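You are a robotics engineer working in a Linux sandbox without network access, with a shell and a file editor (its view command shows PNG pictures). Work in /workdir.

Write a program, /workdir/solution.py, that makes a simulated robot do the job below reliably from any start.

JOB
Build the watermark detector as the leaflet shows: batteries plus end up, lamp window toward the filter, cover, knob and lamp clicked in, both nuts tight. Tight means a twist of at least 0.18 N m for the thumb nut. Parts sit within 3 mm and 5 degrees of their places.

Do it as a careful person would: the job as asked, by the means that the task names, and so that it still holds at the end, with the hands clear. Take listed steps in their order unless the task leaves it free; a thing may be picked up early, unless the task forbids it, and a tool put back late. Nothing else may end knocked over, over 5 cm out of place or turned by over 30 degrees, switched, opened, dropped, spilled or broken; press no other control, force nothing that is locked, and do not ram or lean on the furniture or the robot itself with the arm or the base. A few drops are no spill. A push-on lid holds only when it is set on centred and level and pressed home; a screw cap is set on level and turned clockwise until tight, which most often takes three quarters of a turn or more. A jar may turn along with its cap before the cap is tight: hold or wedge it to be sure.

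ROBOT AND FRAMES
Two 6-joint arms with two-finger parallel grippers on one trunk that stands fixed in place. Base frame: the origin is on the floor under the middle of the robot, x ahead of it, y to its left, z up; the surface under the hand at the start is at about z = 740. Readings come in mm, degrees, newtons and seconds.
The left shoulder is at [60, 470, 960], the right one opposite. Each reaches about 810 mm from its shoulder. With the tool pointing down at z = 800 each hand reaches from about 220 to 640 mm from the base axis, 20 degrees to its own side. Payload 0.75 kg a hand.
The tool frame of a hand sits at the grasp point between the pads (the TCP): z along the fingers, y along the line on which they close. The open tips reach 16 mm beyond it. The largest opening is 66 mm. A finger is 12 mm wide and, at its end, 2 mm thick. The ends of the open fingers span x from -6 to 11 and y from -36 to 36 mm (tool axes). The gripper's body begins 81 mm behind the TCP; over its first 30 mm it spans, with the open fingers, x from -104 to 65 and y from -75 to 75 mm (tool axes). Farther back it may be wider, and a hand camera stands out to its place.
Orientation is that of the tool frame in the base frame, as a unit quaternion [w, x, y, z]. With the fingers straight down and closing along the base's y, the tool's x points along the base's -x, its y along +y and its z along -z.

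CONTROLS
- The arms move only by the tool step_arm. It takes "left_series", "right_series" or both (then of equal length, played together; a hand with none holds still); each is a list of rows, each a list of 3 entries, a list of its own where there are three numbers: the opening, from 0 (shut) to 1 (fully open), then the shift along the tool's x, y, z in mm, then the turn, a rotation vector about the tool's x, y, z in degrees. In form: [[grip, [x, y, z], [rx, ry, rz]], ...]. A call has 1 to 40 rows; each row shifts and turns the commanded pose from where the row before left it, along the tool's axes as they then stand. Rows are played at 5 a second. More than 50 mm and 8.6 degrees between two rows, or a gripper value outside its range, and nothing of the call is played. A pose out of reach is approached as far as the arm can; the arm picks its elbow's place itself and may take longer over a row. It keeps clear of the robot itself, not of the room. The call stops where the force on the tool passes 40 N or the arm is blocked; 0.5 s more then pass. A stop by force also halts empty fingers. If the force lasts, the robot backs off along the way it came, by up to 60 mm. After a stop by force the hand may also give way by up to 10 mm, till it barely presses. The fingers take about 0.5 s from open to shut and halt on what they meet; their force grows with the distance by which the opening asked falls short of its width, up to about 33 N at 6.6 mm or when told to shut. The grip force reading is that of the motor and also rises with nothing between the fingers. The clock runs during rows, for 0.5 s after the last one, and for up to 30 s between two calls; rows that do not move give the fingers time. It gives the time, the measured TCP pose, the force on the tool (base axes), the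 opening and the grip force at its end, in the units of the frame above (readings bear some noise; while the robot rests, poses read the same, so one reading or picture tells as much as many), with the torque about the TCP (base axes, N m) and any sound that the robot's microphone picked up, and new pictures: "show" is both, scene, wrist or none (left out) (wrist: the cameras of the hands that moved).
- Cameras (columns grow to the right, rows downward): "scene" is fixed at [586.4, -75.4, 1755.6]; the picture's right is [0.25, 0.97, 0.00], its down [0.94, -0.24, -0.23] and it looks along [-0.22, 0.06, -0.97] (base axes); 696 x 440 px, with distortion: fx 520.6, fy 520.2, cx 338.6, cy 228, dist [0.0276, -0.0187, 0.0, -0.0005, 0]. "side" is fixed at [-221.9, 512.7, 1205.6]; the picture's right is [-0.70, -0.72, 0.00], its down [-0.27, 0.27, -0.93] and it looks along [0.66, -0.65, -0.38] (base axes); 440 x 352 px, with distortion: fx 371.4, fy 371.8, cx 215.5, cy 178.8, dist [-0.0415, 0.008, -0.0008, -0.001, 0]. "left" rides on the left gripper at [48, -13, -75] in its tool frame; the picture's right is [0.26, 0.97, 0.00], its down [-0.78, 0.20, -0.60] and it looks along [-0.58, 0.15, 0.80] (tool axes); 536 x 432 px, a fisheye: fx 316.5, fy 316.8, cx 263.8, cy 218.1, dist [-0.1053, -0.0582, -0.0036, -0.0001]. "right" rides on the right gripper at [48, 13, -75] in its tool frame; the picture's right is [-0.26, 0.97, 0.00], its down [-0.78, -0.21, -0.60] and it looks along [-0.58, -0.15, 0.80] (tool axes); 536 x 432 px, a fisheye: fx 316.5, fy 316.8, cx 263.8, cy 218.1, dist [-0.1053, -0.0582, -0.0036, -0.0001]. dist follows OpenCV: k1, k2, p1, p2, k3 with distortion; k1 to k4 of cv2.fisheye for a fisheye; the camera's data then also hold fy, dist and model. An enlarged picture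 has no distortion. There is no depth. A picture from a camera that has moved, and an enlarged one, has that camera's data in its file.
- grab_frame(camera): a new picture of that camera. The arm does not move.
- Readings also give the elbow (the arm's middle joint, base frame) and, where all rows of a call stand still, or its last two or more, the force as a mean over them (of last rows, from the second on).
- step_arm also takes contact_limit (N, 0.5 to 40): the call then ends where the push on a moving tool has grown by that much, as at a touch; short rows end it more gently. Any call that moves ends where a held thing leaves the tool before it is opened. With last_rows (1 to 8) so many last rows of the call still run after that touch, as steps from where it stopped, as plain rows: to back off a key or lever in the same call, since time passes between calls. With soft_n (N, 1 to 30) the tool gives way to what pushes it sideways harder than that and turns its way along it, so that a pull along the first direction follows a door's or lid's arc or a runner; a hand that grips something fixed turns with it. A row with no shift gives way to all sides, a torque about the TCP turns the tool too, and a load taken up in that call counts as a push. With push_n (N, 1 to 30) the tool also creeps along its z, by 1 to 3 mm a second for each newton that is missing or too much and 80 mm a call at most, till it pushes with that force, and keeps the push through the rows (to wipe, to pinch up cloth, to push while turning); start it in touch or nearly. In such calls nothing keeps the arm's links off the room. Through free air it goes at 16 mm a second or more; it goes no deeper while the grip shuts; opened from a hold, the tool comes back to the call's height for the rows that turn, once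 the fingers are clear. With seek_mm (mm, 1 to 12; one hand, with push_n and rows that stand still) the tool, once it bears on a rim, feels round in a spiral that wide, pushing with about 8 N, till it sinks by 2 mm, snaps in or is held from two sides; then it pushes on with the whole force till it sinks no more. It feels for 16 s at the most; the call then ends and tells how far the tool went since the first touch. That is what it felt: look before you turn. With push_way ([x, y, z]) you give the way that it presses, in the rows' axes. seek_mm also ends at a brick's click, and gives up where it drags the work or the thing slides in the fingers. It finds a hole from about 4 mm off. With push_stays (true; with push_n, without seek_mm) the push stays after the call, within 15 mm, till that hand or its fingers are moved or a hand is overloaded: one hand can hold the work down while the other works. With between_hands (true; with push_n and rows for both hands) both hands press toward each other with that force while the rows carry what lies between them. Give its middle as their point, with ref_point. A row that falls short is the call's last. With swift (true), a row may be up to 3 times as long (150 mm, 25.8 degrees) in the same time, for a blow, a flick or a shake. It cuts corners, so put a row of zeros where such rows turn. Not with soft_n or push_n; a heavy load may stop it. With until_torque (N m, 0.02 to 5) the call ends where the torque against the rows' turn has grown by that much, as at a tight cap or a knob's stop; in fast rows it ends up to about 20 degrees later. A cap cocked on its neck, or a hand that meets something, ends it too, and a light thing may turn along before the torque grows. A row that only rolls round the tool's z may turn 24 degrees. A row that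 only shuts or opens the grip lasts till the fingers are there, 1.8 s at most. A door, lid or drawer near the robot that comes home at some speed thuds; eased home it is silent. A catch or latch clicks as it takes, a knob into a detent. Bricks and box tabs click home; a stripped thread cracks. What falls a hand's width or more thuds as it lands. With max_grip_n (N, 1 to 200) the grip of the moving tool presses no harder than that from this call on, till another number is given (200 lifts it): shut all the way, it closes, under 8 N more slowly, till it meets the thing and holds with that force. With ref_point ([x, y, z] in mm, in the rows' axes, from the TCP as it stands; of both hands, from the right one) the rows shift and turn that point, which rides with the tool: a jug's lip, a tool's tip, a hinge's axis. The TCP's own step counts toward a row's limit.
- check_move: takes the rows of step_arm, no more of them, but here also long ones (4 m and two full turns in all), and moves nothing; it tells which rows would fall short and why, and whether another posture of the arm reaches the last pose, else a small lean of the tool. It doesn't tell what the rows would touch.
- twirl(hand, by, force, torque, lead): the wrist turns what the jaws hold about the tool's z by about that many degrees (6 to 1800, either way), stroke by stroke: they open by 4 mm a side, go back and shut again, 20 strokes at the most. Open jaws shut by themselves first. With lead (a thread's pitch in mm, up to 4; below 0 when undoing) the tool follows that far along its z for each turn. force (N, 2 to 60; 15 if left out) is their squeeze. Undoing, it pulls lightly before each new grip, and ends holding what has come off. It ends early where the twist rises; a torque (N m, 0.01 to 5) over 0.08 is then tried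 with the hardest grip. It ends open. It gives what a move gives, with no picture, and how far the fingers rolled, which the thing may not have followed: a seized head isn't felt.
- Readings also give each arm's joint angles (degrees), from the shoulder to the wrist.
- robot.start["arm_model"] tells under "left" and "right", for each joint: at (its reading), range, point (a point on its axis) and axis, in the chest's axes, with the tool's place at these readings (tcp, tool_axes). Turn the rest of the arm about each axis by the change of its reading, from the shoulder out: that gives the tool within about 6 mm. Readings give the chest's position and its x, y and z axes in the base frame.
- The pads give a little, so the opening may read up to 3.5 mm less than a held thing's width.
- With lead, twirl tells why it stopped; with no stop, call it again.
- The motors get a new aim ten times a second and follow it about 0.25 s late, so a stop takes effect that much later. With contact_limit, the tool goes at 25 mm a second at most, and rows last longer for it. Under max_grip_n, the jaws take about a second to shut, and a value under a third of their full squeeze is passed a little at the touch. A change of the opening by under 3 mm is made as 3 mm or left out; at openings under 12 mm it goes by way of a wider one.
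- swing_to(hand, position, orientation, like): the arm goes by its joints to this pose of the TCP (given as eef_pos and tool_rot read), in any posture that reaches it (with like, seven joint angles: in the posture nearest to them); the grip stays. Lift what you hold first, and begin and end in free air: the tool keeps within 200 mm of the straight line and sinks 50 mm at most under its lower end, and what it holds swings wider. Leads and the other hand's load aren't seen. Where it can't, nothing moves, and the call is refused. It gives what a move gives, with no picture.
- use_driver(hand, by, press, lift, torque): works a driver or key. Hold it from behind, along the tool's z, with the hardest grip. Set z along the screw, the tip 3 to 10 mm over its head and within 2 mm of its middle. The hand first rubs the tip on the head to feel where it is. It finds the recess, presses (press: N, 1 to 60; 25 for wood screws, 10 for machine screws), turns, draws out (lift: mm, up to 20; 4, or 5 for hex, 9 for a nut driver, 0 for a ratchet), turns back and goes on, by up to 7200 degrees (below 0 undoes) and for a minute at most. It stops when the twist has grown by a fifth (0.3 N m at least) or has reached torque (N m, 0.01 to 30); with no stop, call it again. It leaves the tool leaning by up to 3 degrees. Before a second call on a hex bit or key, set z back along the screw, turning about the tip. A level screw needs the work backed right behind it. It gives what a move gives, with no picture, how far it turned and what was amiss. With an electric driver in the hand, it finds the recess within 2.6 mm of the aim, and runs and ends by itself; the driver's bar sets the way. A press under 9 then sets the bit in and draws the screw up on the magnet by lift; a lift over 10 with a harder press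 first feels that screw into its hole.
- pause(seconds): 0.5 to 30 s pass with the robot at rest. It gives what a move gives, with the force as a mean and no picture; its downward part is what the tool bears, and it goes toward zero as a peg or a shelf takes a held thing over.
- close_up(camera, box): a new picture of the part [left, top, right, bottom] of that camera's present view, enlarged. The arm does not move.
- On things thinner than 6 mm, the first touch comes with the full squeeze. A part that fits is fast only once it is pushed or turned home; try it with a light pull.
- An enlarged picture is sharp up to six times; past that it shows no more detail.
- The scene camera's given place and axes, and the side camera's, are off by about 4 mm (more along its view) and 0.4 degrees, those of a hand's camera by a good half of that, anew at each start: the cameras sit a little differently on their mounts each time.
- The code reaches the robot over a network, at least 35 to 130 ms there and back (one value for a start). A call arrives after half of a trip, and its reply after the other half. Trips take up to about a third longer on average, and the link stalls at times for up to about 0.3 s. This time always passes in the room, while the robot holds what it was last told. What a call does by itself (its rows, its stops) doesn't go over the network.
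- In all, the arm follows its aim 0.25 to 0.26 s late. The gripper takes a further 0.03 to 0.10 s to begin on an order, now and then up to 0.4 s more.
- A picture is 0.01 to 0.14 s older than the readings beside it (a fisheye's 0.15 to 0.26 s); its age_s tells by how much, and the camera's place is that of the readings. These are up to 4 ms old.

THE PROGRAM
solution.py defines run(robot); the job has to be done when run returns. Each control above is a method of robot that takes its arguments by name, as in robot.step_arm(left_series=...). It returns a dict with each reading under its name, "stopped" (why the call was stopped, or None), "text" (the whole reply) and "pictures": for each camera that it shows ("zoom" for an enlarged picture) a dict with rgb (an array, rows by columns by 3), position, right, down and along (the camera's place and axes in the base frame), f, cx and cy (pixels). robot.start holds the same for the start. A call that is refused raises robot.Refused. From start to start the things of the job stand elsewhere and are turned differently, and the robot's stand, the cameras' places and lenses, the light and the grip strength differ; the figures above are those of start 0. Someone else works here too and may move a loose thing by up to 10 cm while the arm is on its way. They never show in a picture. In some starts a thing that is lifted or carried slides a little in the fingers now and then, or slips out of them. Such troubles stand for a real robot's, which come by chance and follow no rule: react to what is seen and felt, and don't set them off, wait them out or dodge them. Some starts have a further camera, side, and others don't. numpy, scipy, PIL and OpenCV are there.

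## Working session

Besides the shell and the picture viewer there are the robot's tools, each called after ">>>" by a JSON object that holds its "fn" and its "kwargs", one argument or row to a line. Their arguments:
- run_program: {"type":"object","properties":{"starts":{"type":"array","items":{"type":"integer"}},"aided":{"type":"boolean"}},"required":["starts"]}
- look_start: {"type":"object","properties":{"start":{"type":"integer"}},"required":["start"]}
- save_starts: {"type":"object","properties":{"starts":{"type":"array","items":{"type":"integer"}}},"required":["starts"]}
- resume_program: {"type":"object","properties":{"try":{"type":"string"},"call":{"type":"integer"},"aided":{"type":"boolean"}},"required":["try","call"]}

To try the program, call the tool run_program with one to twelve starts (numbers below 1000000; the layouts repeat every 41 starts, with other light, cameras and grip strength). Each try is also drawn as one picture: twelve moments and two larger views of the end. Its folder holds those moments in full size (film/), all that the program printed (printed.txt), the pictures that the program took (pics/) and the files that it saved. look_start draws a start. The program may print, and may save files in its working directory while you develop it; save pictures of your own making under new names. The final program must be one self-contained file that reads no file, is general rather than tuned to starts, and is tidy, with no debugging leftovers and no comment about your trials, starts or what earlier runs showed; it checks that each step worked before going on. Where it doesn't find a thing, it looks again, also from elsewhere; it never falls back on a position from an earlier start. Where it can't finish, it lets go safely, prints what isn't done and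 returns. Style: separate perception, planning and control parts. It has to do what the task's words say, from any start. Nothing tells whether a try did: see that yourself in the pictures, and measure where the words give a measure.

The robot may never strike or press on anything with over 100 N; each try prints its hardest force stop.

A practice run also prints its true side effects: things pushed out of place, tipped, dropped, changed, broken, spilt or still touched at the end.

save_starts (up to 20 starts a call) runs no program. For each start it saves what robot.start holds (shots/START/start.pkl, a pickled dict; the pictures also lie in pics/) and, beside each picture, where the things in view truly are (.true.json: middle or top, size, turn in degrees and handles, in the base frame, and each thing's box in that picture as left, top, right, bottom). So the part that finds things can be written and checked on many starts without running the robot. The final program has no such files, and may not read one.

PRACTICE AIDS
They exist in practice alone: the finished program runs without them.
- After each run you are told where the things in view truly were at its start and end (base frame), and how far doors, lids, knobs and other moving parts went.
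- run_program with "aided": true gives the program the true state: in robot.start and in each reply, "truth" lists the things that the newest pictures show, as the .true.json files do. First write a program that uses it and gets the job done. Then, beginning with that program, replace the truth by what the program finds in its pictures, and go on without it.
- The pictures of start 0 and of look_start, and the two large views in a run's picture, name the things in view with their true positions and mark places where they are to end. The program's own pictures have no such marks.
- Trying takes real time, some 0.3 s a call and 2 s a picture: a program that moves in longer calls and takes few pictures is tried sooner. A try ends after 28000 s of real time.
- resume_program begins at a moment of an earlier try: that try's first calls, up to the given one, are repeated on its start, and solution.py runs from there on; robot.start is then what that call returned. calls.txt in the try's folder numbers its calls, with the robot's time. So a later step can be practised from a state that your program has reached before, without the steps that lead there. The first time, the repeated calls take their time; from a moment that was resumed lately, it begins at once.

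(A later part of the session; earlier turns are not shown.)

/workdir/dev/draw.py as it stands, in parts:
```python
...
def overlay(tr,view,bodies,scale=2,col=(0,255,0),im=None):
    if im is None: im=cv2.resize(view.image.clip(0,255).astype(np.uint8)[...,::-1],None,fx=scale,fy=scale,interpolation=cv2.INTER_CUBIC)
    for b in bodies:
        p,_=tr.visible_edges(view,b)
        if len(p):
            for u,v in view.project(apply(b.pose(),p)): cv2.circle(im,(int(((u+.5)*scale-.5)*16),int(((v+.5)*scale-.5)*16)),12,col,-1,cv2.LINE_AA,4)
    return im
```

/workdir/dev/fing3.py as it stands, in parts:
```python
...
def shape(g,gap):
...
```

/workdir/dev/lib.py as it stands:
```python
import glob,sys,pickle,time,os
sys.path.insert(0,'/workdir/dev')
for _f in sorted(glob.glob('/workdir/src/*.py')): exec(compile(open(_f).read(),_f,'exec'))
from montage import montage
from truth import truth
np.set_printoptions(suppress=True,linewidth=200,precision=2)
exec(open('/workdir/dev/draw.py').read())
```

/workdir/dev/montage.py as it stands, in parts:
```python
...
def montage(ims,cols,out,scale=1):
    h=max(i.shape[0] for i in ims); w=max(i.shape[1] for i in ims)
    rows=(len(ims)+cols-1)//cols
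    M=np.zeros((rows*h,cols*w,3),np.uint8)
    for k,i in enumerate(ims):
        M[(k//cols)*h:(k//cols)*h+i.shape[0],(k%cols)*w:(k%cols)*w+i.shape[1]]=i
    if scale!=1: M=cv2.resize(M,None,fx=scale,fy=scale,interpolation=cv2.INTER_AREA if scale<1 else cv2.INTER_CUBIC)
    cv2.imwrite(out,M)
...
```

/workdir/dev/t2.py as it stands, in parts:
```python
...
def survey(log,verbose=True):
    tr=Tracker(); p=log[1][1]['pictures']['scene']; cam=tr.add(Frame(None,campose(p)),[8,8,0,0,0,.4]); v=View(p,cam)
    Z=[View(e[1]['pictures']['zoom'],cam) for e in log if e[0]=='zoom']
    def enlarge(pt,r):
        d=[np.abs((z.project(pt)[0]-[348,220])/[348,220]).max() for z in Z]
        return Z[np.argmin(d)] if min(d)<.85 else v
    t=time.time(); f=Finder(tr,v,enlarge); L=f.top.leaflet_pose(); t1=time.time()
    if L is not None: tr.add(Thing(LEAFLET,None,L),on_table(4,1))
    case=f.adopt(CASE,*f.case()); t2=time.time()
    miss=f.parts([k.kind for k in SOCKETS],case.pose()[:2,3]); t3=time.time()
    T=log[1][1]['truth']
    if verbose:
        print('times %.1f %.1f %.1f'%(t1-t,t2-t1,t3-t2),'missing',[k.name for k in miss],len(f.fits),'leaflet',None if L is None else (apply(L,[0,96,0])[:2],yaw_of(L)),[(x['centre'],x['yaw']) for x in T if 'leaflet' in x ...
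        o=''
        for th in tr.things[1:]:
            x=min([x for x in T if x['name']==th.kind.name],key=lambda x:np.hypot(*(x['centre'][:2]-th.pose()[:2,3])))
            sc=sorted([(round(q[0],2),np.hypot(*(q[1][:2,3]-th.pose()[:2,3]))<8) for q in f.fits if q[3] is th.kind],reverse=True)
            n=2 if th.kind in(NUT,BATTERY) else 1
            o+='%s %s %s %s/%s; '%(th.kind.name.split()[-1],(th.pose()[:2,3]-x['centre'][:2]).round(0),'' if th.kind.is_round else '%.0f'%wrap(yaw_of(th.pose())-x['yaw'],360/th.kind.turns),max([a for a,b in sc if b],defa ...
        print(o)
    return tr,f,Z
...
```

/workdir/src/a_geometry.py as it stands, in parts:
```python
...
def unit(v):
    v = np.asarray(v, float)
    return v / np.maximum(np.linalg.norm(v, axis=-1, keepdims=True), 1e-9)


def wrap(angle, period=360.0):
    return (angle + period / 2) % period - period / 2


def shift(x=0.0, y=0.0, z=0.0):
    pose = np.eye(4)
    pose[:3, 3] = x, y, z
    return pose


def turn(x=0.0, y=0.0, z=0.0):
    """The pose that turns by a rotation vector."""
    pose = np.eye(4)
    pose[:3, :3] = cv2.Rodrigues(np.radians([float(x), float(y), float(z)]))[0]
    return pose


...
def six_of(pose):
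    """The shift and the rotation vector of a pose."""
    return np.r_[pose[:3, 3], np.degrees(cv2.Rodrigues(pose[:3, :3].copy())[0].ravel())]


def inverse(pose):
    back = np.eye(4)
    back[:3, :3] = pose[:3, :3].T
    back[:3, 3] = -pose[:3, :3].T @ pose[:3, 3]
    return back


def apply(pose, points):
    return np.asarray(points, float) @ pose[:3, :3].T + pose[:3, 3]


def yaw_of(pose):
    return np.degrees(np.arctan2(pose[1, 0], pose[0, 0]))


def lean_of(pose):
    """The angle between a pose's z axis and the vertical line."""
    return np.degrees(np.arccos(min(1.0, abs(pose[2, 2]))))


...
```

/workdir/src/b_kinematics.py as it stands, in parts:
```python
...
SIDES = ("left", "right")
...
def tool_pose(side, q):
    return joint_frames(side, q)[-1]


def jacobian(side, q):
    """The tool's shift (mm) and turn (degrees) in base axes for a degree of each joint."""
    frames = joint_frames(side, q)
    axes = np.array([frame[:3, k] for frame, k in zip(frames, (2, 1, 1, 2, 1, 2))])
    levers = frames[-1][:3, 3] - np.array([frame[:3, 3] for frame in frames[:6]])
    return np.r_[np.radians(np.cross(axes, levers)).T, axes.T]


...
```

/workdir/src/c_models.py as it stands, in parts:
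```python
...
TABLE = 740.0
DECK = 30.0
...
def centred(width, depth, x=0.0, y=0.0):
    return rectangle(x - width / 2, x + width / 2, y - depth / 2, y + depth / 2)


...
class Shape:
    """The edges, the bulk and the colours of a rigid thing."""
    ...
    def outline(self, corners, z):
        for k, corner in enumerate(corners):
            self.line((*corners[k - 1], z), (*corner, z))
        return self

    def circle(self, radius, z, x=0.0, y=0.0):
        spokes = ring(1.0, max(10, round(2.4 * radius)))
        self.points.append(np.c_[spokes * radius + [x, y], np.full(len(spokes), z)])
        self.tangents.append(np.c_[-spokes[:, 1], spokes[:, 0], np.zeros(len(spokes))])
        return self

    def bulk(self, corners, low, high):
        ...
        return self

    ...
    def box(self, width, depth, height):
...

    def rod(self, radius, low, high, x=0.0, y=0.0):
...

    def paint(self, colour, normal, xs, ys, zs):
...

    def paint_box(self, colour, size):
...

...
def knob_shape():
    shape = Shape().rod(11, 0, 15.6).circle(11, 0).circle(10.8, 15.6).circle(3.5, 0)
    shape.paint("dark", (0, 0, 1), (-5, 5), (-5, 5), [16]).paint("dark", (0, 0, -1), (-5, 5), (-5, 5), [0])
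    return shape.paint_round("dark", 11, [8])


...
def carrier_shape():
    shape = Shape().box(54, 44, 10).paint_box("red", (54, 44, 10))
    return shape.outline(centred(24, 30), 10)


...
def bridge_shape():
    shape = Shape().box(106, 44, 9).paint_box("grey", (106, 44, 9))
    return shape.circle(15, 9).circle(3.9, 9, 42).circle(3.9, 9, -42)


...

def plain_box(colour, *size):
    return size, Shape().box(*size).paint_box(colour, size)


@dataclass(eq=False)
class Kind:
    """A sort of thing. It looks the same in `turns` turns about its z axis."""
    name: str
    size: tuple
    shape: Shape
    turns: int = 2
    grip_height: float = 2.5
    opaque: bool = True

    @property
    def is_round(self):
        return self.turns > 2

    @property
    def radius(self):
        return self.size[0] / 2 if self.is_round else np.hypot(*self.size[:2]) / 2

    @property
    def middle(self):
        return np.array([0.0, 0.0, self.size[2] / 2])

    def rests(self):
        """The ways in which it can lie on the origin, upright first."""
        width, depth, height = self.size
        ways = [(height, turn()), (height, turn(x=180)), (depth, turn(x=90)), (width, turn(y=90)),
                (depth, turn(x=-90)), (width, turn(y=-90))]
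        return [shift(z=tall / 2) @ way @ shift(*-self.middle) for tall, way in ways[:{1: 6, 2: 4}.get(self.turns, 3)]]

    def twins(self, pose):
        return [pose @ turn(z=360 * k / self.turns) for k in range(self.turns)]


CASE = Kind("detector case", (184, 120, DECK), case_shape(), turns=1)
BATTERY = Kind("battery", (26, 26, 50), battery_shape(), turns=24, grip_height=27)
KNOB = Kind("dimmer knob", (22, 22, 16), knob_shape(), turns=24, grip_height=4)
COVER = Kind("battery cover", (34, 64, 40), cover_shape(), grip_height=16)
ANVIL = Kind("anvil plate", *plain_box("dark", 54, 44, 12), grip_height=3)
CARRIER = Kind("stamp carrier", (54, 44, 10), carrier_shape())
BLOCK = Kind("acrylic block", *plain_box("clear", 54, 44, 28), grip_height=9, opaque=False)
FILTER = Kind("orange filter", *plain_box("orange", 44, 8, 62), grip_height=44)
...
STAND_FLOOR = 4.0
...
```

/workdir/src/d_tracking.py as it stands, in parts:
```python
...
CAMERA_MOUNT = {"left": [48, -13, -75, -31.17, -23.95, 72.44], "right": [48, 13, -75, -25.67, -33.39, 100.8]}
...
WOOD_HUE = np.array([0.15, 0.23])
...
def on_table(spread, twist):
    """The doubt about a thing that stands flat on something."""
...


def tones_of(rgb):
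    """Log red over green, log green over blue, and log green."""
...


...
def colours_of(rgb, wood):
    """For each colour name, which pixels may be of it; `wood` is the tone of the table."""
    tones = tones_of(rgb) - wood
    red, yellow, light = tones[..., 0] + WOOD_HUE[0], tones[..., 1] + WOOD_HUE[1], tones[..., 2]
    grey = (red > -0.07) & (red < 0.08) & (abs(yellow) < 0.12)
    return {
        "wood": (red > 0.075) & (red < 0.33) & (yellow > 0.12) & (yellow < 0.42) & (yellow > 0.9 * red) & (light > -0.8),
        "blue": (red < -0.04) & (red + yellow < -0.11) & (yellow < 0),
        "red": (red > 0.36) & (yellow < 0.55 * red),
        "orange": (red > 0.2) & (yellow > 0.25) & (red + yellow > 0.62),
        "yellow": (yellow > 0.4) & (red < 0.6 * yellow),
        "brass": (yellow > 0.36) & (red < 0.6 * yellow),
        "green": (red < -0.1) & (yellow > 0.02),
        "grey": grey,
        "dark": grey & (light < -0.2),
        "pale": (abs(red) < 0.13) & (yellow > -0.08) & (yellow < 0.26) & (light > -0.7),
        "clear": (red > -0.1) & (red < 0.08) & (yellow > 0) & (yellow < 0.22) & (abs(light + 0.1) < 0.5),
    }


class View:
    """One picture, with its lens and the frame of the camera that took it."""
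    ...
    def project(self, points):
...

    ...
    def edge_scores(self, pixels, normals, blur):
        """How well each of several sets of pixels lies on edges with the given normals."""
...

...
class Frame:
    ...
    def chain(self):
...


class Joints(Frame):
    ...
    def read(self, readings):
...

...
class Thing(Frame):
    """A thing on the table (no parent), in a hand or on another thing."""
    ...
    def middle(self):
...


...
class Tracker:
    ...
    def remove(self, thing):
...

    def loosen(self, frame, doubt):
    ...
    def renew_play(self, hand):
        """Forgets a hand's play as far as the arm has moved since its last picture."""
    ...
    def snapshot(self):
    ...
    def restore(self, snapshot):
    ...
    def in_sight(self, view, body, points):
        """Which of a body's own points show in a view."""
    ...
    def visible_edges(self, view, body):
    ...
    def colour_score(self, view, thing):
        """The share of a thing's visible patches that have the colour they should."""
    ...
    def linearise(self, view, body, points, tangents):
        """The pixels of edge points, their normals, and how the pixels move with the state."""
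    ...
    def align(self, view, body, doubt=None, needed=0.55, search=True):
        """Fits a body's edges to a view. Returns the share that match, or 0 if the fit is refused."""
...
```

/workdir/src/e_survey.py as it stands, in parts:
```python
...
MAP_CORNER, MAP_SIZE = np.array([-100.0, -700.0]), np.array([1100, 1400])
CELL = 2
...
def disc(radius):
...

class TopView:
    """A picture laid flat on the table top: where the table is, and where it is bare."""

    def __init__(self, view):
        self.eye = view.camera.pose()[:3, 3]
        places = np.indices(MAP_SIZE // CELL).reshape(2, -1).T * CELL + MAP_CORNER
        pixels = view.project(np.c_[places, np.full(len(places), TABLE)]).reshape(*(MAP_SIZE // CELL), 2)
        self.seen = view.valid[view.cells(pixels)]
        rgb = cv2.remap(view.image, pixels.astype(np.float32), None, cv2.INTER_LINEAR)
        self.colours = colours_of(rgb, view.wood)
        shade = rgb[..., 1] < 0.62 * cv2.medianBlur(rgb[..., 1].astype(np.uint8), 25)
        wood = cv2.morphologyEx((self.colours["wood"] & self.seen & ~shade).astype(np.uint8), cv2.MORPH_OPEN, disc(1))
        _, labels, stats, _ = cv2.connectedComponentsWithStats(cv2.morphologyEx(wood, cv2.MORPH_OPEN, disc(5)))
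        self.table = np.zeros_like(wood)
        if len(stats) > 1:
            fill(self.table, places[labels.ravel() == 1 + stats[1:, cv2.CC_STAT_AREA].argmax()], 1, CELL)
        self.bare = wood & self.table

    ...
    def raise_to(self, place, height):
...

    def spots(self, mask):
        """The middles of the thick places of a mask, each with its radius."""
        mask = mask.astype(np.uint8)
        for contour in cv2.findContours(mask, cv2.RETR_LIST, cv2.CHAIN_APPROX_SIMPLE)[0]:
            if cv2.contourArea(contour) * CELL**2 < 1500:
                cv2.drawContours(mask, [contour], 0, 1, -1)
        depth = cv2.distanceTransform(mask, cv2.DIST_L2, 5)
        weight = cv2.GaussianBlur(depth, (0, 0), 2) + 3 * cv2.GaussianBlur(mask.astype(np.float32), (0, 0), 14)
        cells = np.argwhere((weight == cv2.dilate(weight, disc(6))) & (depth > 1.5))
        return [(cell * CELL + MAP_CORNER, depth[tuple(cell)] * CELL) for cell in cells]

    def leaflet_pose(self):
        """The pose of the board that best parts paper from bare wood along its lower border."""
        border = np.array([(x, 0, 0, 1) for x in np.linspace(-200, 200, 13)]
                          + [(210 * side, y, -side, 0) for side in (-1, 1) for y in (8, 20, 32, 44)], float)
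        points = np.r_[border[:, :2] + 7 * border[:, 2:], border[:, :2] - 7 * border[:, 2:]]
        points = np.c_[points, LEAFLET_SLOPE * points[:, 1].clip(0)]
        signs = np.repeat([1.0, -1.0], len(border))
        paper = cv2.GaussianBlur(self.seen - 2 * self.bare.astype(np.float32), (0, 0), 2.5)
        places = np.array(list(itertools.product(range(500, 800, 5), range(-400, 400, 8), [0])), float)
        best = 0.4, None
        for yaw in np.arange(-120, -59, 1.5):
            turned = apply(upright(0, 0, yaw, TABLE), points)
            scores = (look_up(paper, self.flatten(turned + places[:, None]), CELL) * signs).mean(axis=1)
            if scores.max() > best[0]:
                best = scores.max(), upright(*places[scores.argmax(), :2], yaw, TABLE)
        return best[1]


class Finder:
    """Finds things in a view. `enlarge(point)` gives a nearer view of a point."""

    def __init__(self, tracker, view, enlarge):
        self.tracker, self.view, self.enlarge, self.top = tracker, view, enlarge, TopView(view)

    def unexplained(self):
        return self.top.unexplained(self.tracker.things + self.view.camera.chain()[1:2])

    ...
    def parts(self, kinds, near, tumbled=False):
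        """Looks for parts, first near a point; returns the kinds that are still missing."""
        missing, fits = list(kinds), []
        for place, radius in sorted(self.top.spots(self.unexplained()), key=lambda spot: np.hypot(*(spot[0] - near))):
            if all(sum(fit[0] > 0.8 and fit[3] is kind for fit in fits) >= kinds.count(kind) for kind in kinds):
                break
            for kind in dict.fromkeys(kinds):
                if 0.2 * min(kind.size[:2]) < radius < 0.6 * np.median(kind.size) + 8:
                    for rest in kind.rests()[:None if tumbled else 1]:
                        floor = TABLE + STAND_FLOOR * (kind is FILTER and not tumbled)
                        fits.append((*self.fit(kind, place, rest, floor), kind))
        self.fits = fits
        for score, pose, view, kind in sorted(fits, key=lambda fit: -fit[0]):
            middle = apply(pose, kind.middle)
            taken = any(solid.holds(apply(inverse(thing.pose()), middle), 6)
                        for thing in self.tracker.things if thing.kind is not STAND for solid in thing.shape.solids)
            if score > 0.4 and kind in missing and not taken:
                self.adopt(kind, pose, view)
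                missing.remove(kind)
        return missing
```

View /workdir/view/m.png

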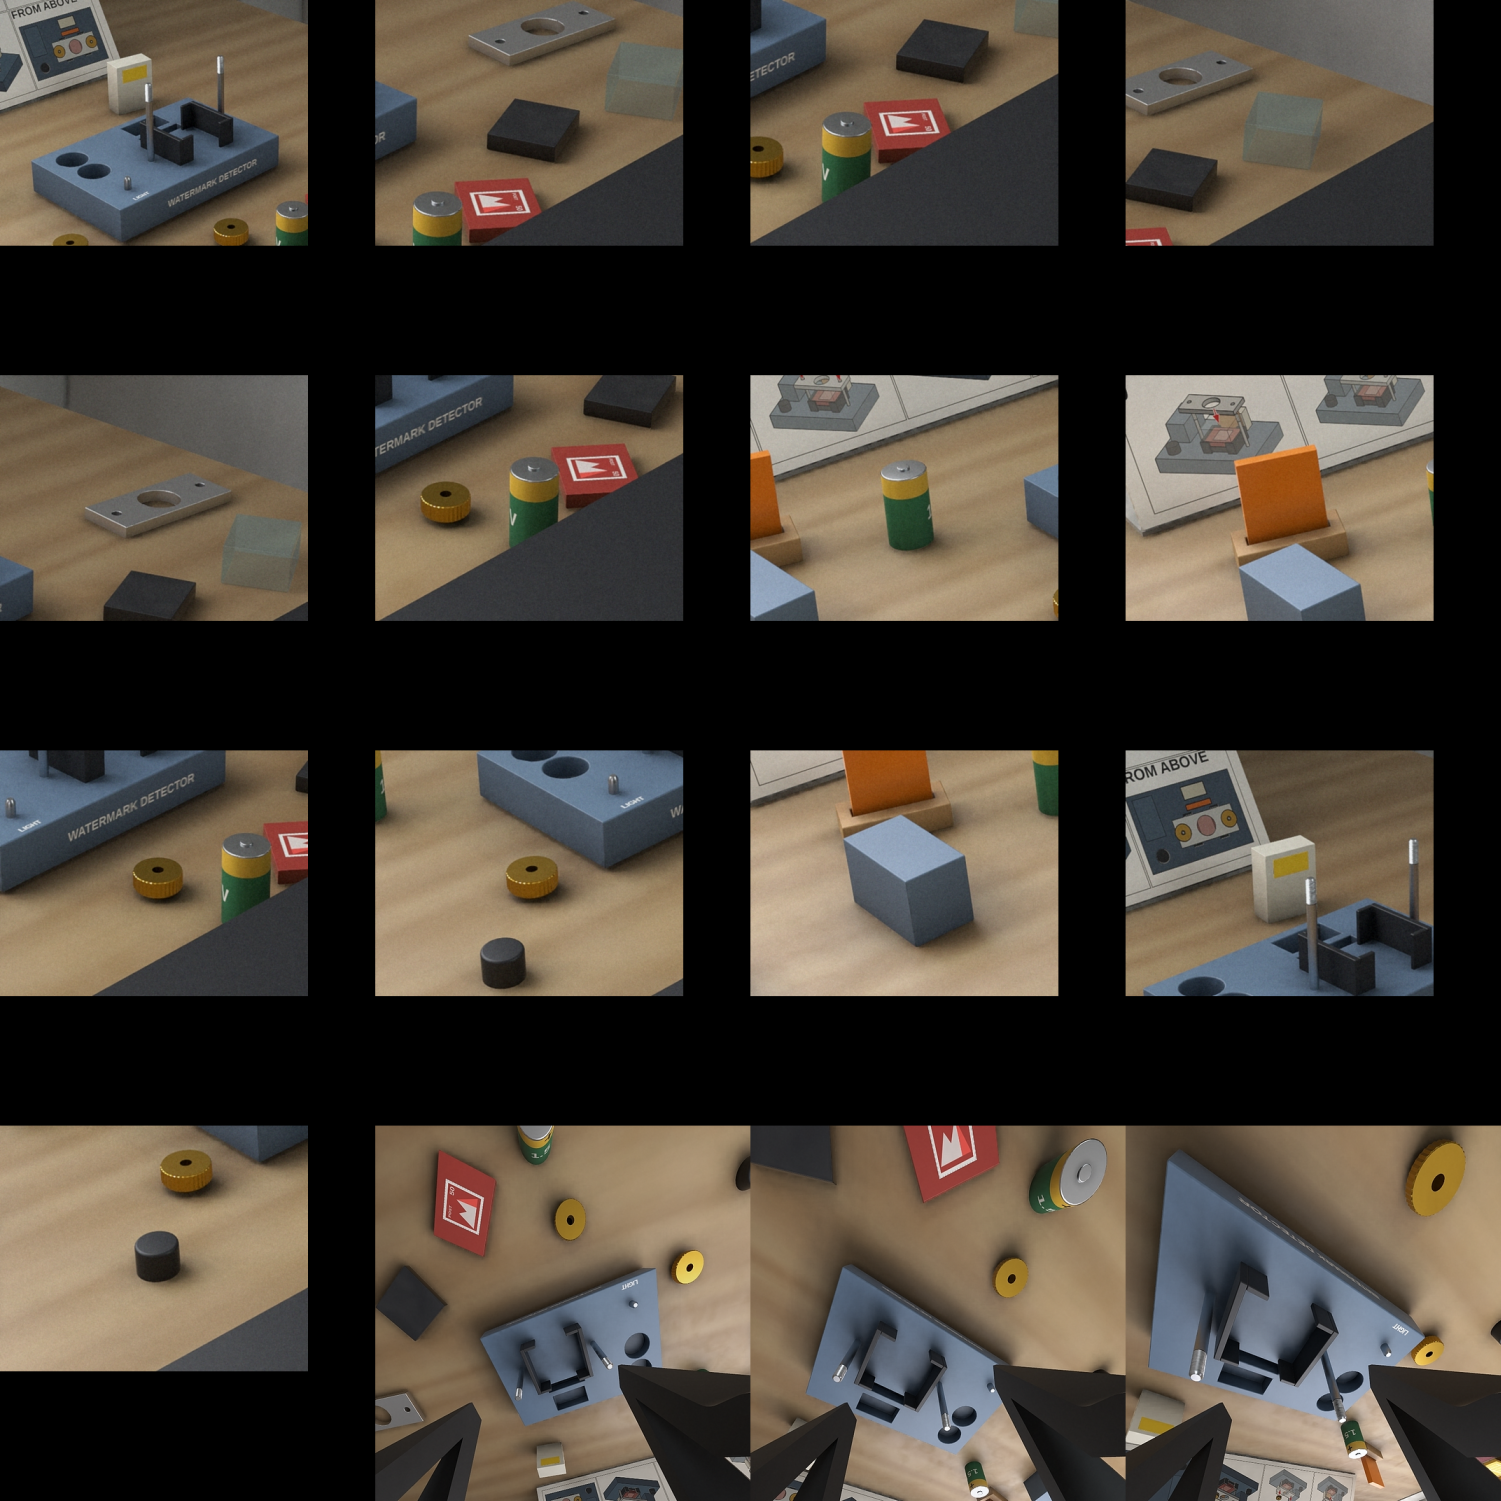

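```bash
cd /workdir && python3 - <<'E'
p='/workdir/src/c_models.py'; s=open(p).read()
s=s.replace('''    shape = Shape().box(106, 44, 9).paint_box("grey", (106, 44, 9))
    return shape.circle(15, 9)''','''    shape = Shape().outline(centred(106, 44), 9).bulk(centred(106, 44), 0, 9)
    shape.paint("grey", (0, 0, 1), (-44, -24, 24, 44), (-14, 14), [9])
    return shape.circle(16.1, 9)''')
s=s.replace("shape.outline(centred(24, 30), 10)","shape.outline(centred(27, 32), 10)")
s=s.replace('''Shape().rod(11, 0, 15.6).circle(11, 0).circle(10.8, 15.6)''','''Shape().rod(11, 0, 15.2).circle(10.9, 0.3).circle(10.9, 15.2)''')
s=s.replace('''def plain_box(colour, *size):''','''def filter_shape():
    return Shape().box(44, 8, 62).paint_box("orange", (44, 8, 62))


def plain_box(colour, *size):''') if False else s
open(p,'w').write(s)
p='/workdir/src/e_survey.py'; s=open(p).read()
s=s.replace('''cv2.connectedComponentsWithStats(cv2.morphologyEx(wood, cv2.MORPH_OPEN, disc(5)))''','''cv2.connectedComponentsWithStats(cv2.morphologyEx(wood & lit, cv2.MORPH_OPEN, disc(5)))''')
s=s.replace('''        _, labels, stats''','''        lit = tones_of(rgb)[..., 2] > view.wood[2] - 0.55
        _, labels, stats''')
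a=s.index('    def spots('); b=s.index('    def leaflet_pose')
s=s[:a]+s[b:]
s=s.replace('''class TopView:''','''def blobs(mask):
    """The middle and the area of each patch of a mask."""
    contours = cv2.findContours(cv2.morphologyEx(mask, cv2.MORPH_CLOSE, disc(2)), cv2.RETR_EXTERNAL, cv2.CHAIN_APPROX_NONE)[0]
    sums = [cv2.moments(cv2.convexHull(contour)) for contour in contours]
    return [(np.array([m["m01"], m["m10"]]) / m["m00"] * CELL + MAP_CORNER, m["m00"] * CELL**2) for m in sums if m["m00"] > 20]


def thick_spots(mask):
    """The middle and the radius of each thick place of a mask."""
    depth = cv2.distanceTransform(cv2.morphologyEx(mask, cv2.MORPH_CLOSE, disc(9)), cv2.DIST_L2, 5)
    weight = cv2.GaussianBlur(depth, (0, 0), 2) + 6 * cv2.GaussianBlur(mask.astype(np.float32), (0, 0), 14)
    cells = np.argwhere((weight == cv2.dilate(weight, disc(6))) & (depth > 1.9))
    return [(cell * CELL + MAP_CORNER, depth[tuple(cell)] * CELL) for cell in cells]


class TopView:''')
a=s.index('class Finder:')
s=s[:a]+'''@dataclass
class Match:
    score: float
    kind: Kind
    pose: np.ndarray
    view: View


class Finder:
    """Finds things in a view; `enlarge(point, radius)` gives a nearer view of a ball."""

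    def __init__(self, tracker, view, enlarge):
        self.tracker, self.view, self.enlarge, self.top = tracker, view, enlarge, TopView(view)

    def unexplained(self):
        return self.top.unexplained(self.tracker.things + self.view.camera.chain()[1:2])

    def sweep(self, view, thing, rest, reach):
        """Turns and shifts a thing on its support till its edges fit a view best."""
        kind, origin = thing.kind, thing.local @ inverse(rest)
        period = 360 / kind.turns if lean_of(rest) < 1 else 360
        steps = np.array(list(itertools.product(np.arange(-reach, reach + 0.1, 1.5), repeat=2)))
        best = -1.0, thing.local
        for yaw in [0] if period < 90 else np.arange(0, period, min(6, 300 / kind.radius)):
            thing.local = origin @ turn(z=yaw) @ rest
            points, tangents = self.tracker.visible_edges(view, thing)
            if len(points) > 16:
                some = slice(None, None, 1 + len(points) // 130)
                pixels, normals, rates, _ = self.tracker.linearise(view, thing, points[some], tangents[some])
                scores = view.edge_scores(pixels + (rates[..., :2] @ steps.T).transpose(2, 0, 1), normals, 2.0)
                if scores.max() > best[0]:
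                    best = scores.max(), shift(*steps[scores.argmax()]) @ thing.local
        thing.local = best[1]

    def match(self, kind, pose, rest, strange, reach=9):
        """Fits a kind of thing near a pose, and scores its edges, colours and free outline."""
        tracker, view = self.tracker, self.enlarge(apply(pose, kind.middle), kind.radius + reach + 15)
        before = tracker.snapshot()
        thing = tracker.add(Thing(kind, None, pose), on_table(200, 4))
        self.sweep(view, thing, rest, reach)
        swept, matches = tracker.snapshot(), []
        for yaw in (0, 180)[:1 + (kind.turns == 1)]:
            tracker.restore(swept)
            thing.local = thing.local @ turn(z=yaw)
            score = tracker.align(view, thing, needed=0.4, search=False) * (0.4 + 0.6 * tracker.colour_score(view, thing))
            matches.append(Match(score, kind, thing.local, view))
        silhouette = self.top.silhouette([thing])
        border = cv2.dilate(silhouette, disc(4)) > cv2.dilate(silhouette, disc(2))
        tracker.remove(thing)
        tracker.restore(before)
        best = max(matches, key=lambda match: match.score)
        best.score *= 1 - strange[border].sum() / (1 + border.sum())
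        return best

    def adopt(self, match):
        thing = self.tracker.add(Thing(match.kind, None, match.pose), on_table(200, 6))
        self.tracker.align(match.view, thing, needed=0.0, search=False)
        self.tracker.loosen(thing, on_table(2, 0.7))
        return thing

    def case(self):
        """The best match for the case, or None."""
        blue = self.top.colours["blue"] & self.top.table
        matches = [self.match(CASE, shift(*self.top.raise_to(place, DECK / 2), TABLE), np.eye(4), blue, 27)
                   for place, radius in thick_spots(cv2.morphologyEx(blue, cv2.MORPH_OPEN, disc(4))) if radius > 48]
        return max((match for match in matches if match.score > 0.4), key=lambda match: match.score, default=None)

    def matches_at(self, place, area, kinds, strange, tumbled):
        """The matches at a place for those of some kinds that would cover about an area, if given."""
        for kind in dict.fromkeys(kinds):
            ways = [(rest, 0.0) for rest in kind.rests()[:None if tumbled else 1]]
            for rest, floor in ways + [(np.eye(4), STAND_FLOOR)] * (kind is FILTER):
                pose = shift(*self.top.raise_to(place, floor + apply(rest, kind.middle)[2]), TABLE + floor) @ rest
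                covered = self.top.silhouette([Thing(kind, None, pose)]).sum() * CELL**2
                if area is None or 0.7 * covered - 450 < area < 1.25 * covered + 900:
                    yield self.match(kind, pose, rest, strange, 18 if area is None else 12)

    def parts(self, kinds, near, tumbled=False):
        """Adds the parts that it finds, looking near a point first; returns the missing kinds."""
        missing = list(kinds)
        self.all = []
        for crowded in (False, True):
            strange, matches = self.unexplained(), []
            spots = [(place, None) for place, _ in thick_spots(strange)] if crowded else blobs(strange)
            for place, area in sorted(spots, key=lambda spot: np.hypot(*(spot[0] - near)))[:len(missing) + 8]:
                if all(sum(match.kind is kind and match.score > 0.6 for match in matches) >= missing.count(kind) for kind in missing):
                    break
                here = sorted(self.matches_at(place, area, missing, strange, tumbled), key=lambda match: -match.score)
                self.all.append(here)
                matches += here[:1]
            for match in sorted(matches, key=lambda match: -match.score):
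                silhouette = self.top.silhouette([Thing(match.kind, None, match.pose)]) > 0
                if match.score > 0.36 and match.kind in missing and self.unexplained()[silhouette].mean() > 0.2:
                    self.adopt(match)
                    missing.remove(match.kind)
        return missing
'''
open(p,'w').write(s)
p='/workdir/dev/t2.py'; s=open(p).read()
s=s.replace("f.adopt(CASE,*f.case())","f.adopt(cm:=f.case())").replace("len(f.fits)","len(f.all),'case %.2f'%cm.score")
a=s.index("            sc=sorted"); b=s.index("        print(o)")
s=s[:a]+'''            e=th.pose()[:2,3]-x['centre'][:2]
            if th is case: e0=e
            ey=0 if th.kind.is_round else wrap(yaw_of(th.pose())-x['yaw'],360/th.kind.turns)
            if np.hypot(*(e-e0))>5 or abs(ey)>2 or abs(th.pose()[2,3]-x['foot_top_z'][0])>1: o+='BAD %s %s %.0f z%.0f; '%(th.kind.name,e-e0,ey,th.pose()[2,3])
        o+=' | '.join(' '.join('%s %.2f'%(m.kind.name.split()[-1][:4],m.score) for m in h[:2]) for h in f.all)
'''+s[b:]
open(p,'w').write(s)
E
cd dev; python3 t2.py
```

```text
43
times 0.9 2.6 4.9 missing [] 14 case 0.94 leaflet (array([825.87, -61.02]), np.float64(-93.0)) []
BAD orange filter [1.3  0.41] -0 z740; knob 0.26 nut 0.24 | nut 0.98 batt 0.50 | plat 1.00 bloc 0.33 | cove 0.65 plat 0.23 | nut 0.94 batt 0.49 | batt 0.92 nut 0.55 | brid 1.00 | carr 1.00 plat 0.39 | batt 0.94 nut 0.48 | filt 0.97 filt 0.97 | bloc 1.00 plat 0.35 | lamp 0.86 filt 0.18 | knob 0.27 nut 0.00 | knob 0.69 batt 0.28
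45
times 1.0 1.4 7.2 missing [] 20 case 0.95 leaflet (array([755.7 , -40.47]), np.float64(-85.5)) []
BAD orange filter [0.14 0.78] 1 z740; batt 0.91 nut 0.53 | cove 0.73 plat 0.24 | knob 0.69 batt 0.27 | bloc 0.81 plat 0.27 | lamp 0.84 batt 0.29 | carr 0.87 plat 0.34 | filt 0.91 filt 0.85 | lamp 0.24 plat 0.24 | nut 0.97 batt 0.39 | brid 1.00 cove 0.14 | plat 0.39 bloc 0.30 | batt 0.91 nut 0.45 | nut 0.98 batt 0.45 | knob 0.00 nut 0.00 | knob 0.00 nut 0.00 |  | batt 0.15 knob 0.00 | filt 0.28 lamp 0.27 | bloc 0.60 lamp 0.44 | carr 0.16 batt 0.00
50
times 0.9 2.6 4.8 missing [] 13 case 0.92 leaflet (array([ 790.87, -106.98]), np.float64(-87.0)) []
BAD orange filter [1.59 2.3 ] 0 z740; knob 0.32 filt 0.19 | bloc 0.83 plat 0.34 | lamp 0.92 filt 0.17 | nut 0.95 batt 0.47 | filt 0.74 filt 0.72 | cove 0.98 bloc 0.18 | plat 0.79 carr 0.29 | knob 0.69 batt 0.31 | brid 1.00 bloc 0.14 | batt 0.90 nut 0.54 | carr 0.77 plat 0.36 | batt 0.91 nut 0.53 | nut 1.00 batt 0.45
51
times 0.9 2.6 6.7 missing [] 18 case 0.94 leaflet (array([763.9 ,  27.96]), np.float64(-78.0)) []
lamp 0.25 batt 0.16 | nut 0.97 batt 0.32 | nut 0.91 batt 0.50 | knob 0.73 batt 0.30 | brid 1.00 bloc 0.16 | batt 0.85 lamp 0.40 | lamp 0.80 plat 0.25 | plat 0.79 bloc 0.31 | batt 0.89 lamp 0.38 | filt 0.78 filt 0.78 | carr 0.78 plat 0.30 | bloc 0.99 plat 0.33 | cove 0.52 bloc 0.23 |  | lamp 0.41 plat 0.29 | batt 0.24 nut 0.18 | bloc 0.21 cove 0.20 | nut 0.24 knob 0.22
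56
times 0.9 2.5 4.7 missing [] 12 case 0.94 leaflet (array([ 775.7 , -103.53]), np.float64(-94.5)) []
BAD orange filter [1.31 1.  ] -1 z740; nut 0.70 batt 0.40 | lamp 0.94 filt 0.16 | batt 0.91 nut 0.44 | bloc 0.86 plat 0.35 | batt 0.91 nut 0.53 | knob 0.98 batt 0.48 | plat 0.95 bloc 0.31 | filt 0.73 filt 0.71 | cove 0.68 bloc 0.13 | nut 0.97 batt 0.44 | brid 1.00 | carr 0.94 plat 0.34
67
times 0.9 1.3 6.6 missing [] 17 case 0.95 leaflet (array([800.47,  58.03]), np.float64(-84.0)) []
knob 0.18 batt 0.00 | carr 0.89 plat 0.33 | brid 1.00 cove 0.17 | cove 0.59 plat 0.37 | batt 0.97 nut 0.47 | batt 0.92 nut 0.49 | filt 0.61 filt 0.61 | plat 0.79 bloc 0.34 | nut 0.98 batt 0.32 | knob 0.67 batt 0.25 | knob 0.17 | lamp 0.84 filt 0.19 | nut 0.97 batt 0.44 | bloc 0.89 lamp 0.38 |  | plat 0.30 lamp 0.29 | bloc 0.30 cove 0.23
76
times 0.9 1.3 6.7 missing [] 20 case 0.97 leaflet (array([ 725.87, -218.98]), np.float64(-87.0)) []
BAD orange filter [-0.96 -0.03] -0 z740; nut 0.22 batt 0.00 | filt 0.17 knob 0.17 | knob 0.69 batt 0.28 | nut 1.00 batt 0.44 | cove 0.74 carr 0.13 | plat 0.76 bloc 0.31 | lamp 0.77 filt 0.22 | brid 0.99 bloc 0.14 | bloc 0.89 plat 0.37 | knob 0.39 lamp 0.33 | nut 0.96 batt 0.43 | carr 0.65 bloc 0.30 | batt 0.19 nut 0.18 | batt 0.86 nut 0.46 | nut 0.21 knob 0.20 | batt 0.83 nut 0.44 | filt 0.46 filt 0.43 |  | lamp 0.31 carr 0.25 | 
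78
times 0.9 2.5 4.7 missing [] 14 case 0.96 leaflet (array([ 813.35, -174.41]), np.float64(-103.5)) []
BAD orange filter [3.24 0.81] -1 z740; cove 0.79 plat 0.10 | batt 0.92 nut 0.38 | carr 0.84 plat 0.33 | nut 0.68 batt 0.46 | nut 0.97 batt 0.49 | bloc 1.00 plat 0.30 | knob 0.74 batt 0.35 | brid 1.00 cove 0.15 | filt 0.31 filt 0.30 | filt 0.79 filt 0.72 | plat 0.84 bloc 0.35 | knob 0.00 nut 0.00 | batt 0.98 nut 0.56 | lamp 0.80 filt 0.19
```

```bash
cd /workdir && python3 - <<'E'
p='/workdir/src/e_survey.py'; s=open(p).read()
s=s.replace('''        shade = rgb[..., 1] < 0.62 * cv2.medianBlur(rgb[..., 1].astype(np.uint8), 25)
''','''        contrast = tones_of(rgb) - tones_of(cv2.medianBlur(rgb.astype(np.uint8), 25))
        black = (contrast[..., 2] < -0.35) & (contrast[..., :2].sum(axis=2) < -0.03)
''').replace("~shade","~black")
s=s.replace('''            ways = [(rest, 0.0) for rest in kind.rests()[:None if tumbled else 1]]
            for rest, floor in ways + [(np.eye(4), STAND_FLOOR)] * (kind is FILTER):
''','''            for rest in kind.rests()[:None if tumbled else 1]:
                floor = STAND_FLOOR * (kind is FILTER and lean_of(rest) < 1)
''')
open(p,'w').write(s)
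p='/workdir/src/d_tracking.py'; s=open(p).read()
s=s.replace("(light > -0.8),","(light > -1.3),")
open(p,'w').write(s)
E
cat > dev/t3.py <<'E'
from t2 import *
def readq(r,side):
    q=r[side+'_tool_rot']; T=np.eye(4); T[:3,:3]=Rotation.from_quat([*q[1:],q[0]]).as_matrix(); T[:3,3]=r[side+'_eef_pos']
    j=r[side+'_joint angles']; sg=-1 if side=='left' else 1; q=np.array([sg*j[0],j[1],j[3],sg*j[4],j[5],sg*j[6]]); P=tool_pose(side,q)
    W=1/np.array([.06]*3+[.04]*3); A=jacobian(side,q)*W[:,None]; e=np.r_[T[:3,3]-P[:3,3],six_of(T@inverse(P))[3:]]*W
    return q+np.linalg.solve(A.T@A+np.eye(6)/.035**2,A.T@e)
C={}
def collect(tr,v,th,tag):
    eye=(inverse(th.pose())@v.camera.pose())[:3,3]
    for c,n,pts in th.shape.patches:
        ok=tr.in_sight(v,th,pts)&(unit(eye-pts)@n>.3)
        for p in pts[ok]:
            t=tones_of(v.image[v.cells(v.project(apply(th.pose(),p)))])[0]-v.wood+[*WOOD_HUE,0]; C.setdefault((th.kind.name,c,'top' if n[2] else 'side',tag),[]).append(t)
if __name__=='__main__':
  ims=[]
  for s in (43,45,50,51,56,67,76,78):
    log=pickle.load(open(f'/workdir/runs/011_start{s}/log.pkl','rb')); tr,f,Z=survey(log,False); case=tr.things[1]
    for th in tr.things[1:]: collect(tr,f.enlarge(th.middle(),0),th,'S')
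    for e in log:
        if e[0] not in SIDES: continue
        h=tr.hands[e[0]]; r=e[1]; h.joints.read(readq(r,e[0])); tr.renew_play(h); t=time.time(); v=View(r['pictures'][e[0]],h.camera)
        sc=[tr.align(v,b,needed=.3) for b in [h]+tr.things[1:]]
        for b,x in zip(tr.things[1:],sc[1:]):
            if x>.5: collect(tr,v,b,'H')
        if s in(43,76): print(s,e[0],'%.1fs'%(time.time()-t),'fing %.2f'%sc[0],' '.join('%s %.2f'%(b.kind.name.split()[-1][:4],x) for b,x in zip(tr.things[1:],sc[1:]) if len(tr.visible_edges(v,b)[0])>16),h.joints.local[:6].round(1),(six_of(h.camera.local)-CAMERA_MOUNT[e[0]])[:3].round(1))
        if s==43: ims.append(overlay(tr,v,[h]+tr.things))
  montage([ims[i] for i in (0,2,3,5)],2,'../view/m.png',.9)
  for k in sorted(C): a=np.array(C[k]); print(k,len(a),*[np.percentile(a[:,i],[3,50,97]) for i in range(3)])
E
cd dev; python3 t3.py
```

```text
43 left 0.8s fing 0.98 case 0.89 plat 0.93 brid 0.97 carr 0.91 bloc 0.84 nut 0.96 filt 0.79 nut 0.86 batt 0.91 batt 0.87 lamp 0.95 knob 0.92 cove 0.97 [-0.3  0.1 -0.1  2.5  1.1 -1.6] [2.  3.3 1.1]
43 left 0.6s fing 0.97 case 0.89 plat 0.95 brid 0.97 carr 0.92 nut 0.94 filt 0.96 nut 0.85 batt 0.82 batt 0.86 knob 0.82 cove 0.99 [ 0.5  0.2 -0.2  2.   0.9 -0.2] [1.9 3.1 1.1]
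43 left 0.5s fing 0.97 case 0.88 brid 0.92 nut 0.89 filt 0.87 nut 0.80 batt 0.94 lamp 0.99 knob 0.83 cove 1.00 [ 0.3  0.4 -0.9  2.   1.  -0.5] [1.8 3.1 1.1]
43 right 0.7s fing 0.82 case 0.90 plat 1.00 brid 0.98 carr 0.99 nut 0.89 nut 0.92 batt 0.80 batt 0.86 lamp 0.91 knob 0.98 cove 0.97 [-1.7  0.1 -0.2  2.5  2.5 -2.3] [-0.7  0.3  3.6]
43 right 0.5s fing 0.96 case 0.96 plat 0.82 brid 0.99 carr 1.00 nut 0.94 batt 0.85 lamp 0.96 [-1.1  0.3 -0.2  1.6  2.2 -1.4] [-0.7  0.   3.5]
43 right 0.3s fing 0.95 case 1.00 plat 0.95 brid 0.96 carr 0.95 nut 0.92 [-0.9 -0.   0.3  1.4  1.9 -1. ] [-0.7 -0.   3.4]
43 right 0.5s fing 0.87 case 0.90 plat 0.96 brid 0.98 bloc 1.00 nut 0.89 filt 0.83 nut 0.80 lamp 0.83 cove 0.98 [-0.7 -0.   0.3  1.3  1.9 -0.8] [-0.7 -0.1  3.4]
43 right 0.6s fing 0.96 case 0.97 plat 1.00 brid 0.99 carr 0.98 bloc 1.00 nut 0.85 filt 0.78 batt 0.88 lamp 0.95 cove 0.99 [-0.7  0.1  0.2  1.2  2.  -0.8] [-0.7 -0.1  3.4]
76 left 0.7s fing 0.97 case 0.87 nut 0.91 brid 0.87 nut 0.97 bloc 0.88 batt 0.89 batt 0.90 lamp 0.81 cove 0.95 knob 0.92 filt 0.80 [ 0.  -0.4 -0.  -2.3 -0.8  2.8] [-1.7 -0.9  1.4]
76 left 0.6s fing 0.98 case 0.88 nut 0.95 brid 0.79 nut 0.91 bloc 1.00 batt 0.82 batt 0.95 lamp 1.00 plat 0.96 carr 0.78 cove 0.97 knob 0.96 [-0.3 -0.2 -0.3 -2.4 -0.6  2.7] [-1.8 -0.9  1.4]
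76 left 0.4s fing 0.96 case 0.89 brid 0.84 nut 0.96 batt 0.85 batt 0.76 lamp 0.95 cove 0.93 [ 0.5 -0.1 -0.4 -2.6 -0.6  3.9] [-1.8 -0.9  1.5]
76 right 0.5s fing 0.94 case 0.94 nut 1.00 brid 0.98 bloc 0.94 batt 0.90 lamp 0.89 cove 0.98 [-1.9 -0.5  0.3  3.2  0.2 -1.8] [ 1.7 -1.6  0.2]
76 right 0.5s fing 0.91 case 0.94 nut 0.98 nut 0.96 bloc 0.98 batt 1.00 batt 0.96 cove 0.97 knob 0.97 filt 0.87 [-1.5 -0.2 -0.   2.9 -0.1 -1.4] [ 1.6 -1.7  0.1]
76 right 0.2s fing 0.95 case 0.98 brid 0.00 [-1.4  0.1 -0.   2.8 -0.3 -1.2] [ 1.5 -1.6  0.1]
76 right 0.4s fing 0.93 case 0.98 nut 0.95 nut 0.97 bloc 0.98 batt 0.79 batt 0.90 knob 0.98 filt 0.72 [-1.4  0.2  0.   2.8 -0.3 -1.2] [ 1.5 -1.6  0. ]
76 right 0.5s fing 0.89 case 0.92 nut 0.94 nut 1.00 bloc 1.00 batt 1.00 lamp 0.93 cove 0.98 knob 0.96 filt 0.74 [-1.4  0.2  0.1  2.8 -0.4 -1.2] [ 1.5 -1.6  0. ]
('acrylic block', 'clear', 'side', 'H') 95 [-0.02  0.07  0.13] [0.09 0.18 0.26] [-0.34 -0.2   0.05]
('acrylic block', 'clear', 'side', 'S') 7 [-0.02  0.07  0.09] [0.07 0.15 0.22] [-0.25 -0.12 -0.03]
('acrylic block', 'clear', 'top', 'H') 108 [-0.05 -0.02  0.04] [0.05 0.09 0.13] [-0.26 -0.02  0.24]
('acrylic block', 'clear', 'top', 'S') 32 [-0.08 -0.01  0.03] [-0.01  0.06  0.11] [-0.01  0.05  0.22]
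('anvil plate', 'dark', 'side', 'H') 113 [0.04 0.12 0.21] [-0.01  0.19  0.32] [-1.61 -1.09 -0.59]
('anvil plate', 'dark', 'side', 'S') 4 [0.04 0.11 0.17] [0.  0.1 0.2] [-0.8  -0.69 -0.6 ]
('anvil plate', 'dark', 'top', 'H') 116 [-0.02  0.01  0.11] [-0.06 -0.02  0.14] [-1.14 -0.8  -0.21]
('anvil plate', 'dark', 'top', 'S') 32 [-0.05 -0.02 -0.01] [-0.09 -0.07 -0.04] [-0.82 -0.73 -0.61]
('battery', 'green', 'side', 'H') 358 [-0.6  -0.42 -0.06] [0.28 0.41 0.53] [-1.14 -0.71 -0.31]
('battery', 'green', 'side', 'S') 8 [-0.46 -0.39 -0.32] [0.44 0.45 0.46] [-1.3  -1.02 -0.79]
('battery', 'grey', 'top', 'H') 250 [-0.01  0.01  0.04] [-0.04  0.02  0.08] [-0.37  0.23  0.56]
('battery', 'grey', 'top', 'S') 64 [-0.02  0.    0.03] [-0.04  0.    0.08] [-0.08  0.25  0.47]
('battery', 'yellow', 'side', 'H') 176 [0.17 0.23 0.29] [0.41 0.83 1.06] [-0.66 -0.18  0.13]
('battery', 'yellow', 'side', 'S') 5 [0.23 0.26 0.27] [0.63 0.83 0.84] [-0.6  -0.58 -0.38]
('battery cover', 'blue', 'side', 'H') 187 [-0.14 -0.08  0.04] [-0.13 -0.08  0.04] [-1.2  -0.78 -0.38]
('battery cover', 'blue', 'side', 'S') 12 [-0.09 -0.02  0.01] [-0.06  0.    0.05] [-1.13 -0.84 -0.57]
('battery cover', 'blue', 'top', 'H') 147 [-0.18 -0.1  -0.01] [-0.18 -0.11  0.  ] [-0.24  0.04  0.46]
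('battery cover', 'blue', 'top', 'S') 32 [-0.18 -0.12 -0.08] [-0.18 -0.12 -0.05] [-0.05 -0.02  0.05]
('detector case', 'blue', 'top', 'H') 430 [-0.18 -0.14 -0.05] [-0.19 -0.13 -0.05] [-0.43 -0.05  0.37]
('detector case', 'blue', 'top', 'S') 71 [-0.18 -0.15 -0.12] [-0.2  -0.15 -0.11] [-0.21  0.03  0.17]
('dimmer knob', 'dark', 'side', 'H') 118 [0.08 0.15 0.32] [0.04 0.18 0.3 ] [-1.84 -1.5  -0.72]
('dimmer knob', 'dark', 'side', 'S') 6 [0.15 0.17 0.23] [0.19 0.22 0.3 ] [-1.55 -1.5  -1.27]
('dimmer knob', 'dark', 'top', 'H') 138 [-0.02  0.01  0.07] [-0.07 -0.01  0.08] [-1.1  -0.43  0.14]
('dimmer knob', 'dark', 'top', 'S') 32 [-0.03  0.    0.02] [-0.08 -0.03  0.02] [-0.87 -0.66 -0.4 ]
('orange filter', 'orange', 'side', 'H') 208 [0.19 0.3  0.66] [0.2  0.34 1.23] [-0.65 -0.27  0.09]
('orange filter', 'orange', 'side', 'S') 12 [0.3  0.59 0.67] [0.42 0.92 1.17] [-1.26 -0.68 -0.46]
('orange filter', 'orange', 'top', 'H') 120 [0.02 0.19 0.54] [0.07 0.24 1.02] [-0.17  0.22  0.53]
('orange filter', 'orange', 'top', 'S') 32 [0.21 0.25 0.5 ] [0.25 0.33 0.87] [-0.07  0.14  0.23]
('plug-in lamp', 'pale', 'side', 'H') 407 [0.05 0.08 0.16] [0.1  0.15 0.45] [-0.66  0.02  0.34]
('plug-in lamp', 'pale', 'side', 'S') 26 [0.03 0.09 0.14] [0.07 0.2  0.26] [-0.52 -0.02  0.42]
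('plug-in lamp', 'pale', 'top', 'H') 128 [-0.03  0.02  0.05] [-0.    0.05  0.1 ] [0.29 0.43 0.64]
('plug-in lamp', 'pale', 'top', 'S') 32 [0.   0.02 0.04] [0.   0.06 0.11] [0.29 0.48 0.54]
('plug-in lamp', 'yellow', 'side', 'H') 160 [0.04 0.2  0.27] [0.1  1.   1.34] [-0.22 -0.05  0.18]
('plug-in lamp', 'yellow', 'side', 'S') 36 [0.14 0.22 0.28] [0.83 1.11 1.28] [-0.1  -0.02  0.36]
('pressure bridge', 'grey', 'top', 'H') 265 [-0.02  0.01  0.06] [-0.02  0.02  0.08] [-0.44 -0.07  0.61]
('pressure bridge', 'grey', 'top', 'S') 64 [-0.04 -0.03 -0.01] [-0.05 -0.04 -0.03] [0.16 0.25 0.48]
('stamp carrier', 'red', 'side', 'H') 126 [0.28 0.5  0.88] [0.08 0.2  0.3 ] [-1.27 -0.96 -0.52]
('stamp carrier', 'red', 'side', 'S') 5 [0.36 0.68 0.75] [0.05 0.14 0.21] [-0.8  -0.67 -0.59]
('stamp carrier', 'red', 'top', 'H') 101 [0.44 0.72 0.87] [0.02 0.1  0.2 ] [-0.94 -0.69 -0.1 ]
('stamp carrier', 'red', 'top', 'S') 32 [0.76 0.79 0.82] [0.04 0.06 0.09] [-0.64 -0.57 -0.52]
('thumb nut', 'brass', 'side', 'H') 253 [0.29 0.4  0.46] [0.59 1.15 1.61] [-0.98 -0.75 -0.28]
('thumb nut', 'brass', 'side', 'S') 14 [0.35 0.39 0.45] [0.8  0.95 1.08] [-1.1  -0.74 -0.5 ]
('thumb nut', 'brass', 'top', 'H') 314 [-0.01  0.23  0.28] [0.04 0.85 1.09] [-0.64  0.11  0.62]
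('thumb nut', 'brass', 'top', 'S') 64 [0.02 0.18 0.25] [0.2  0.89 1.07] [-0.38  0.31  0.48]
```

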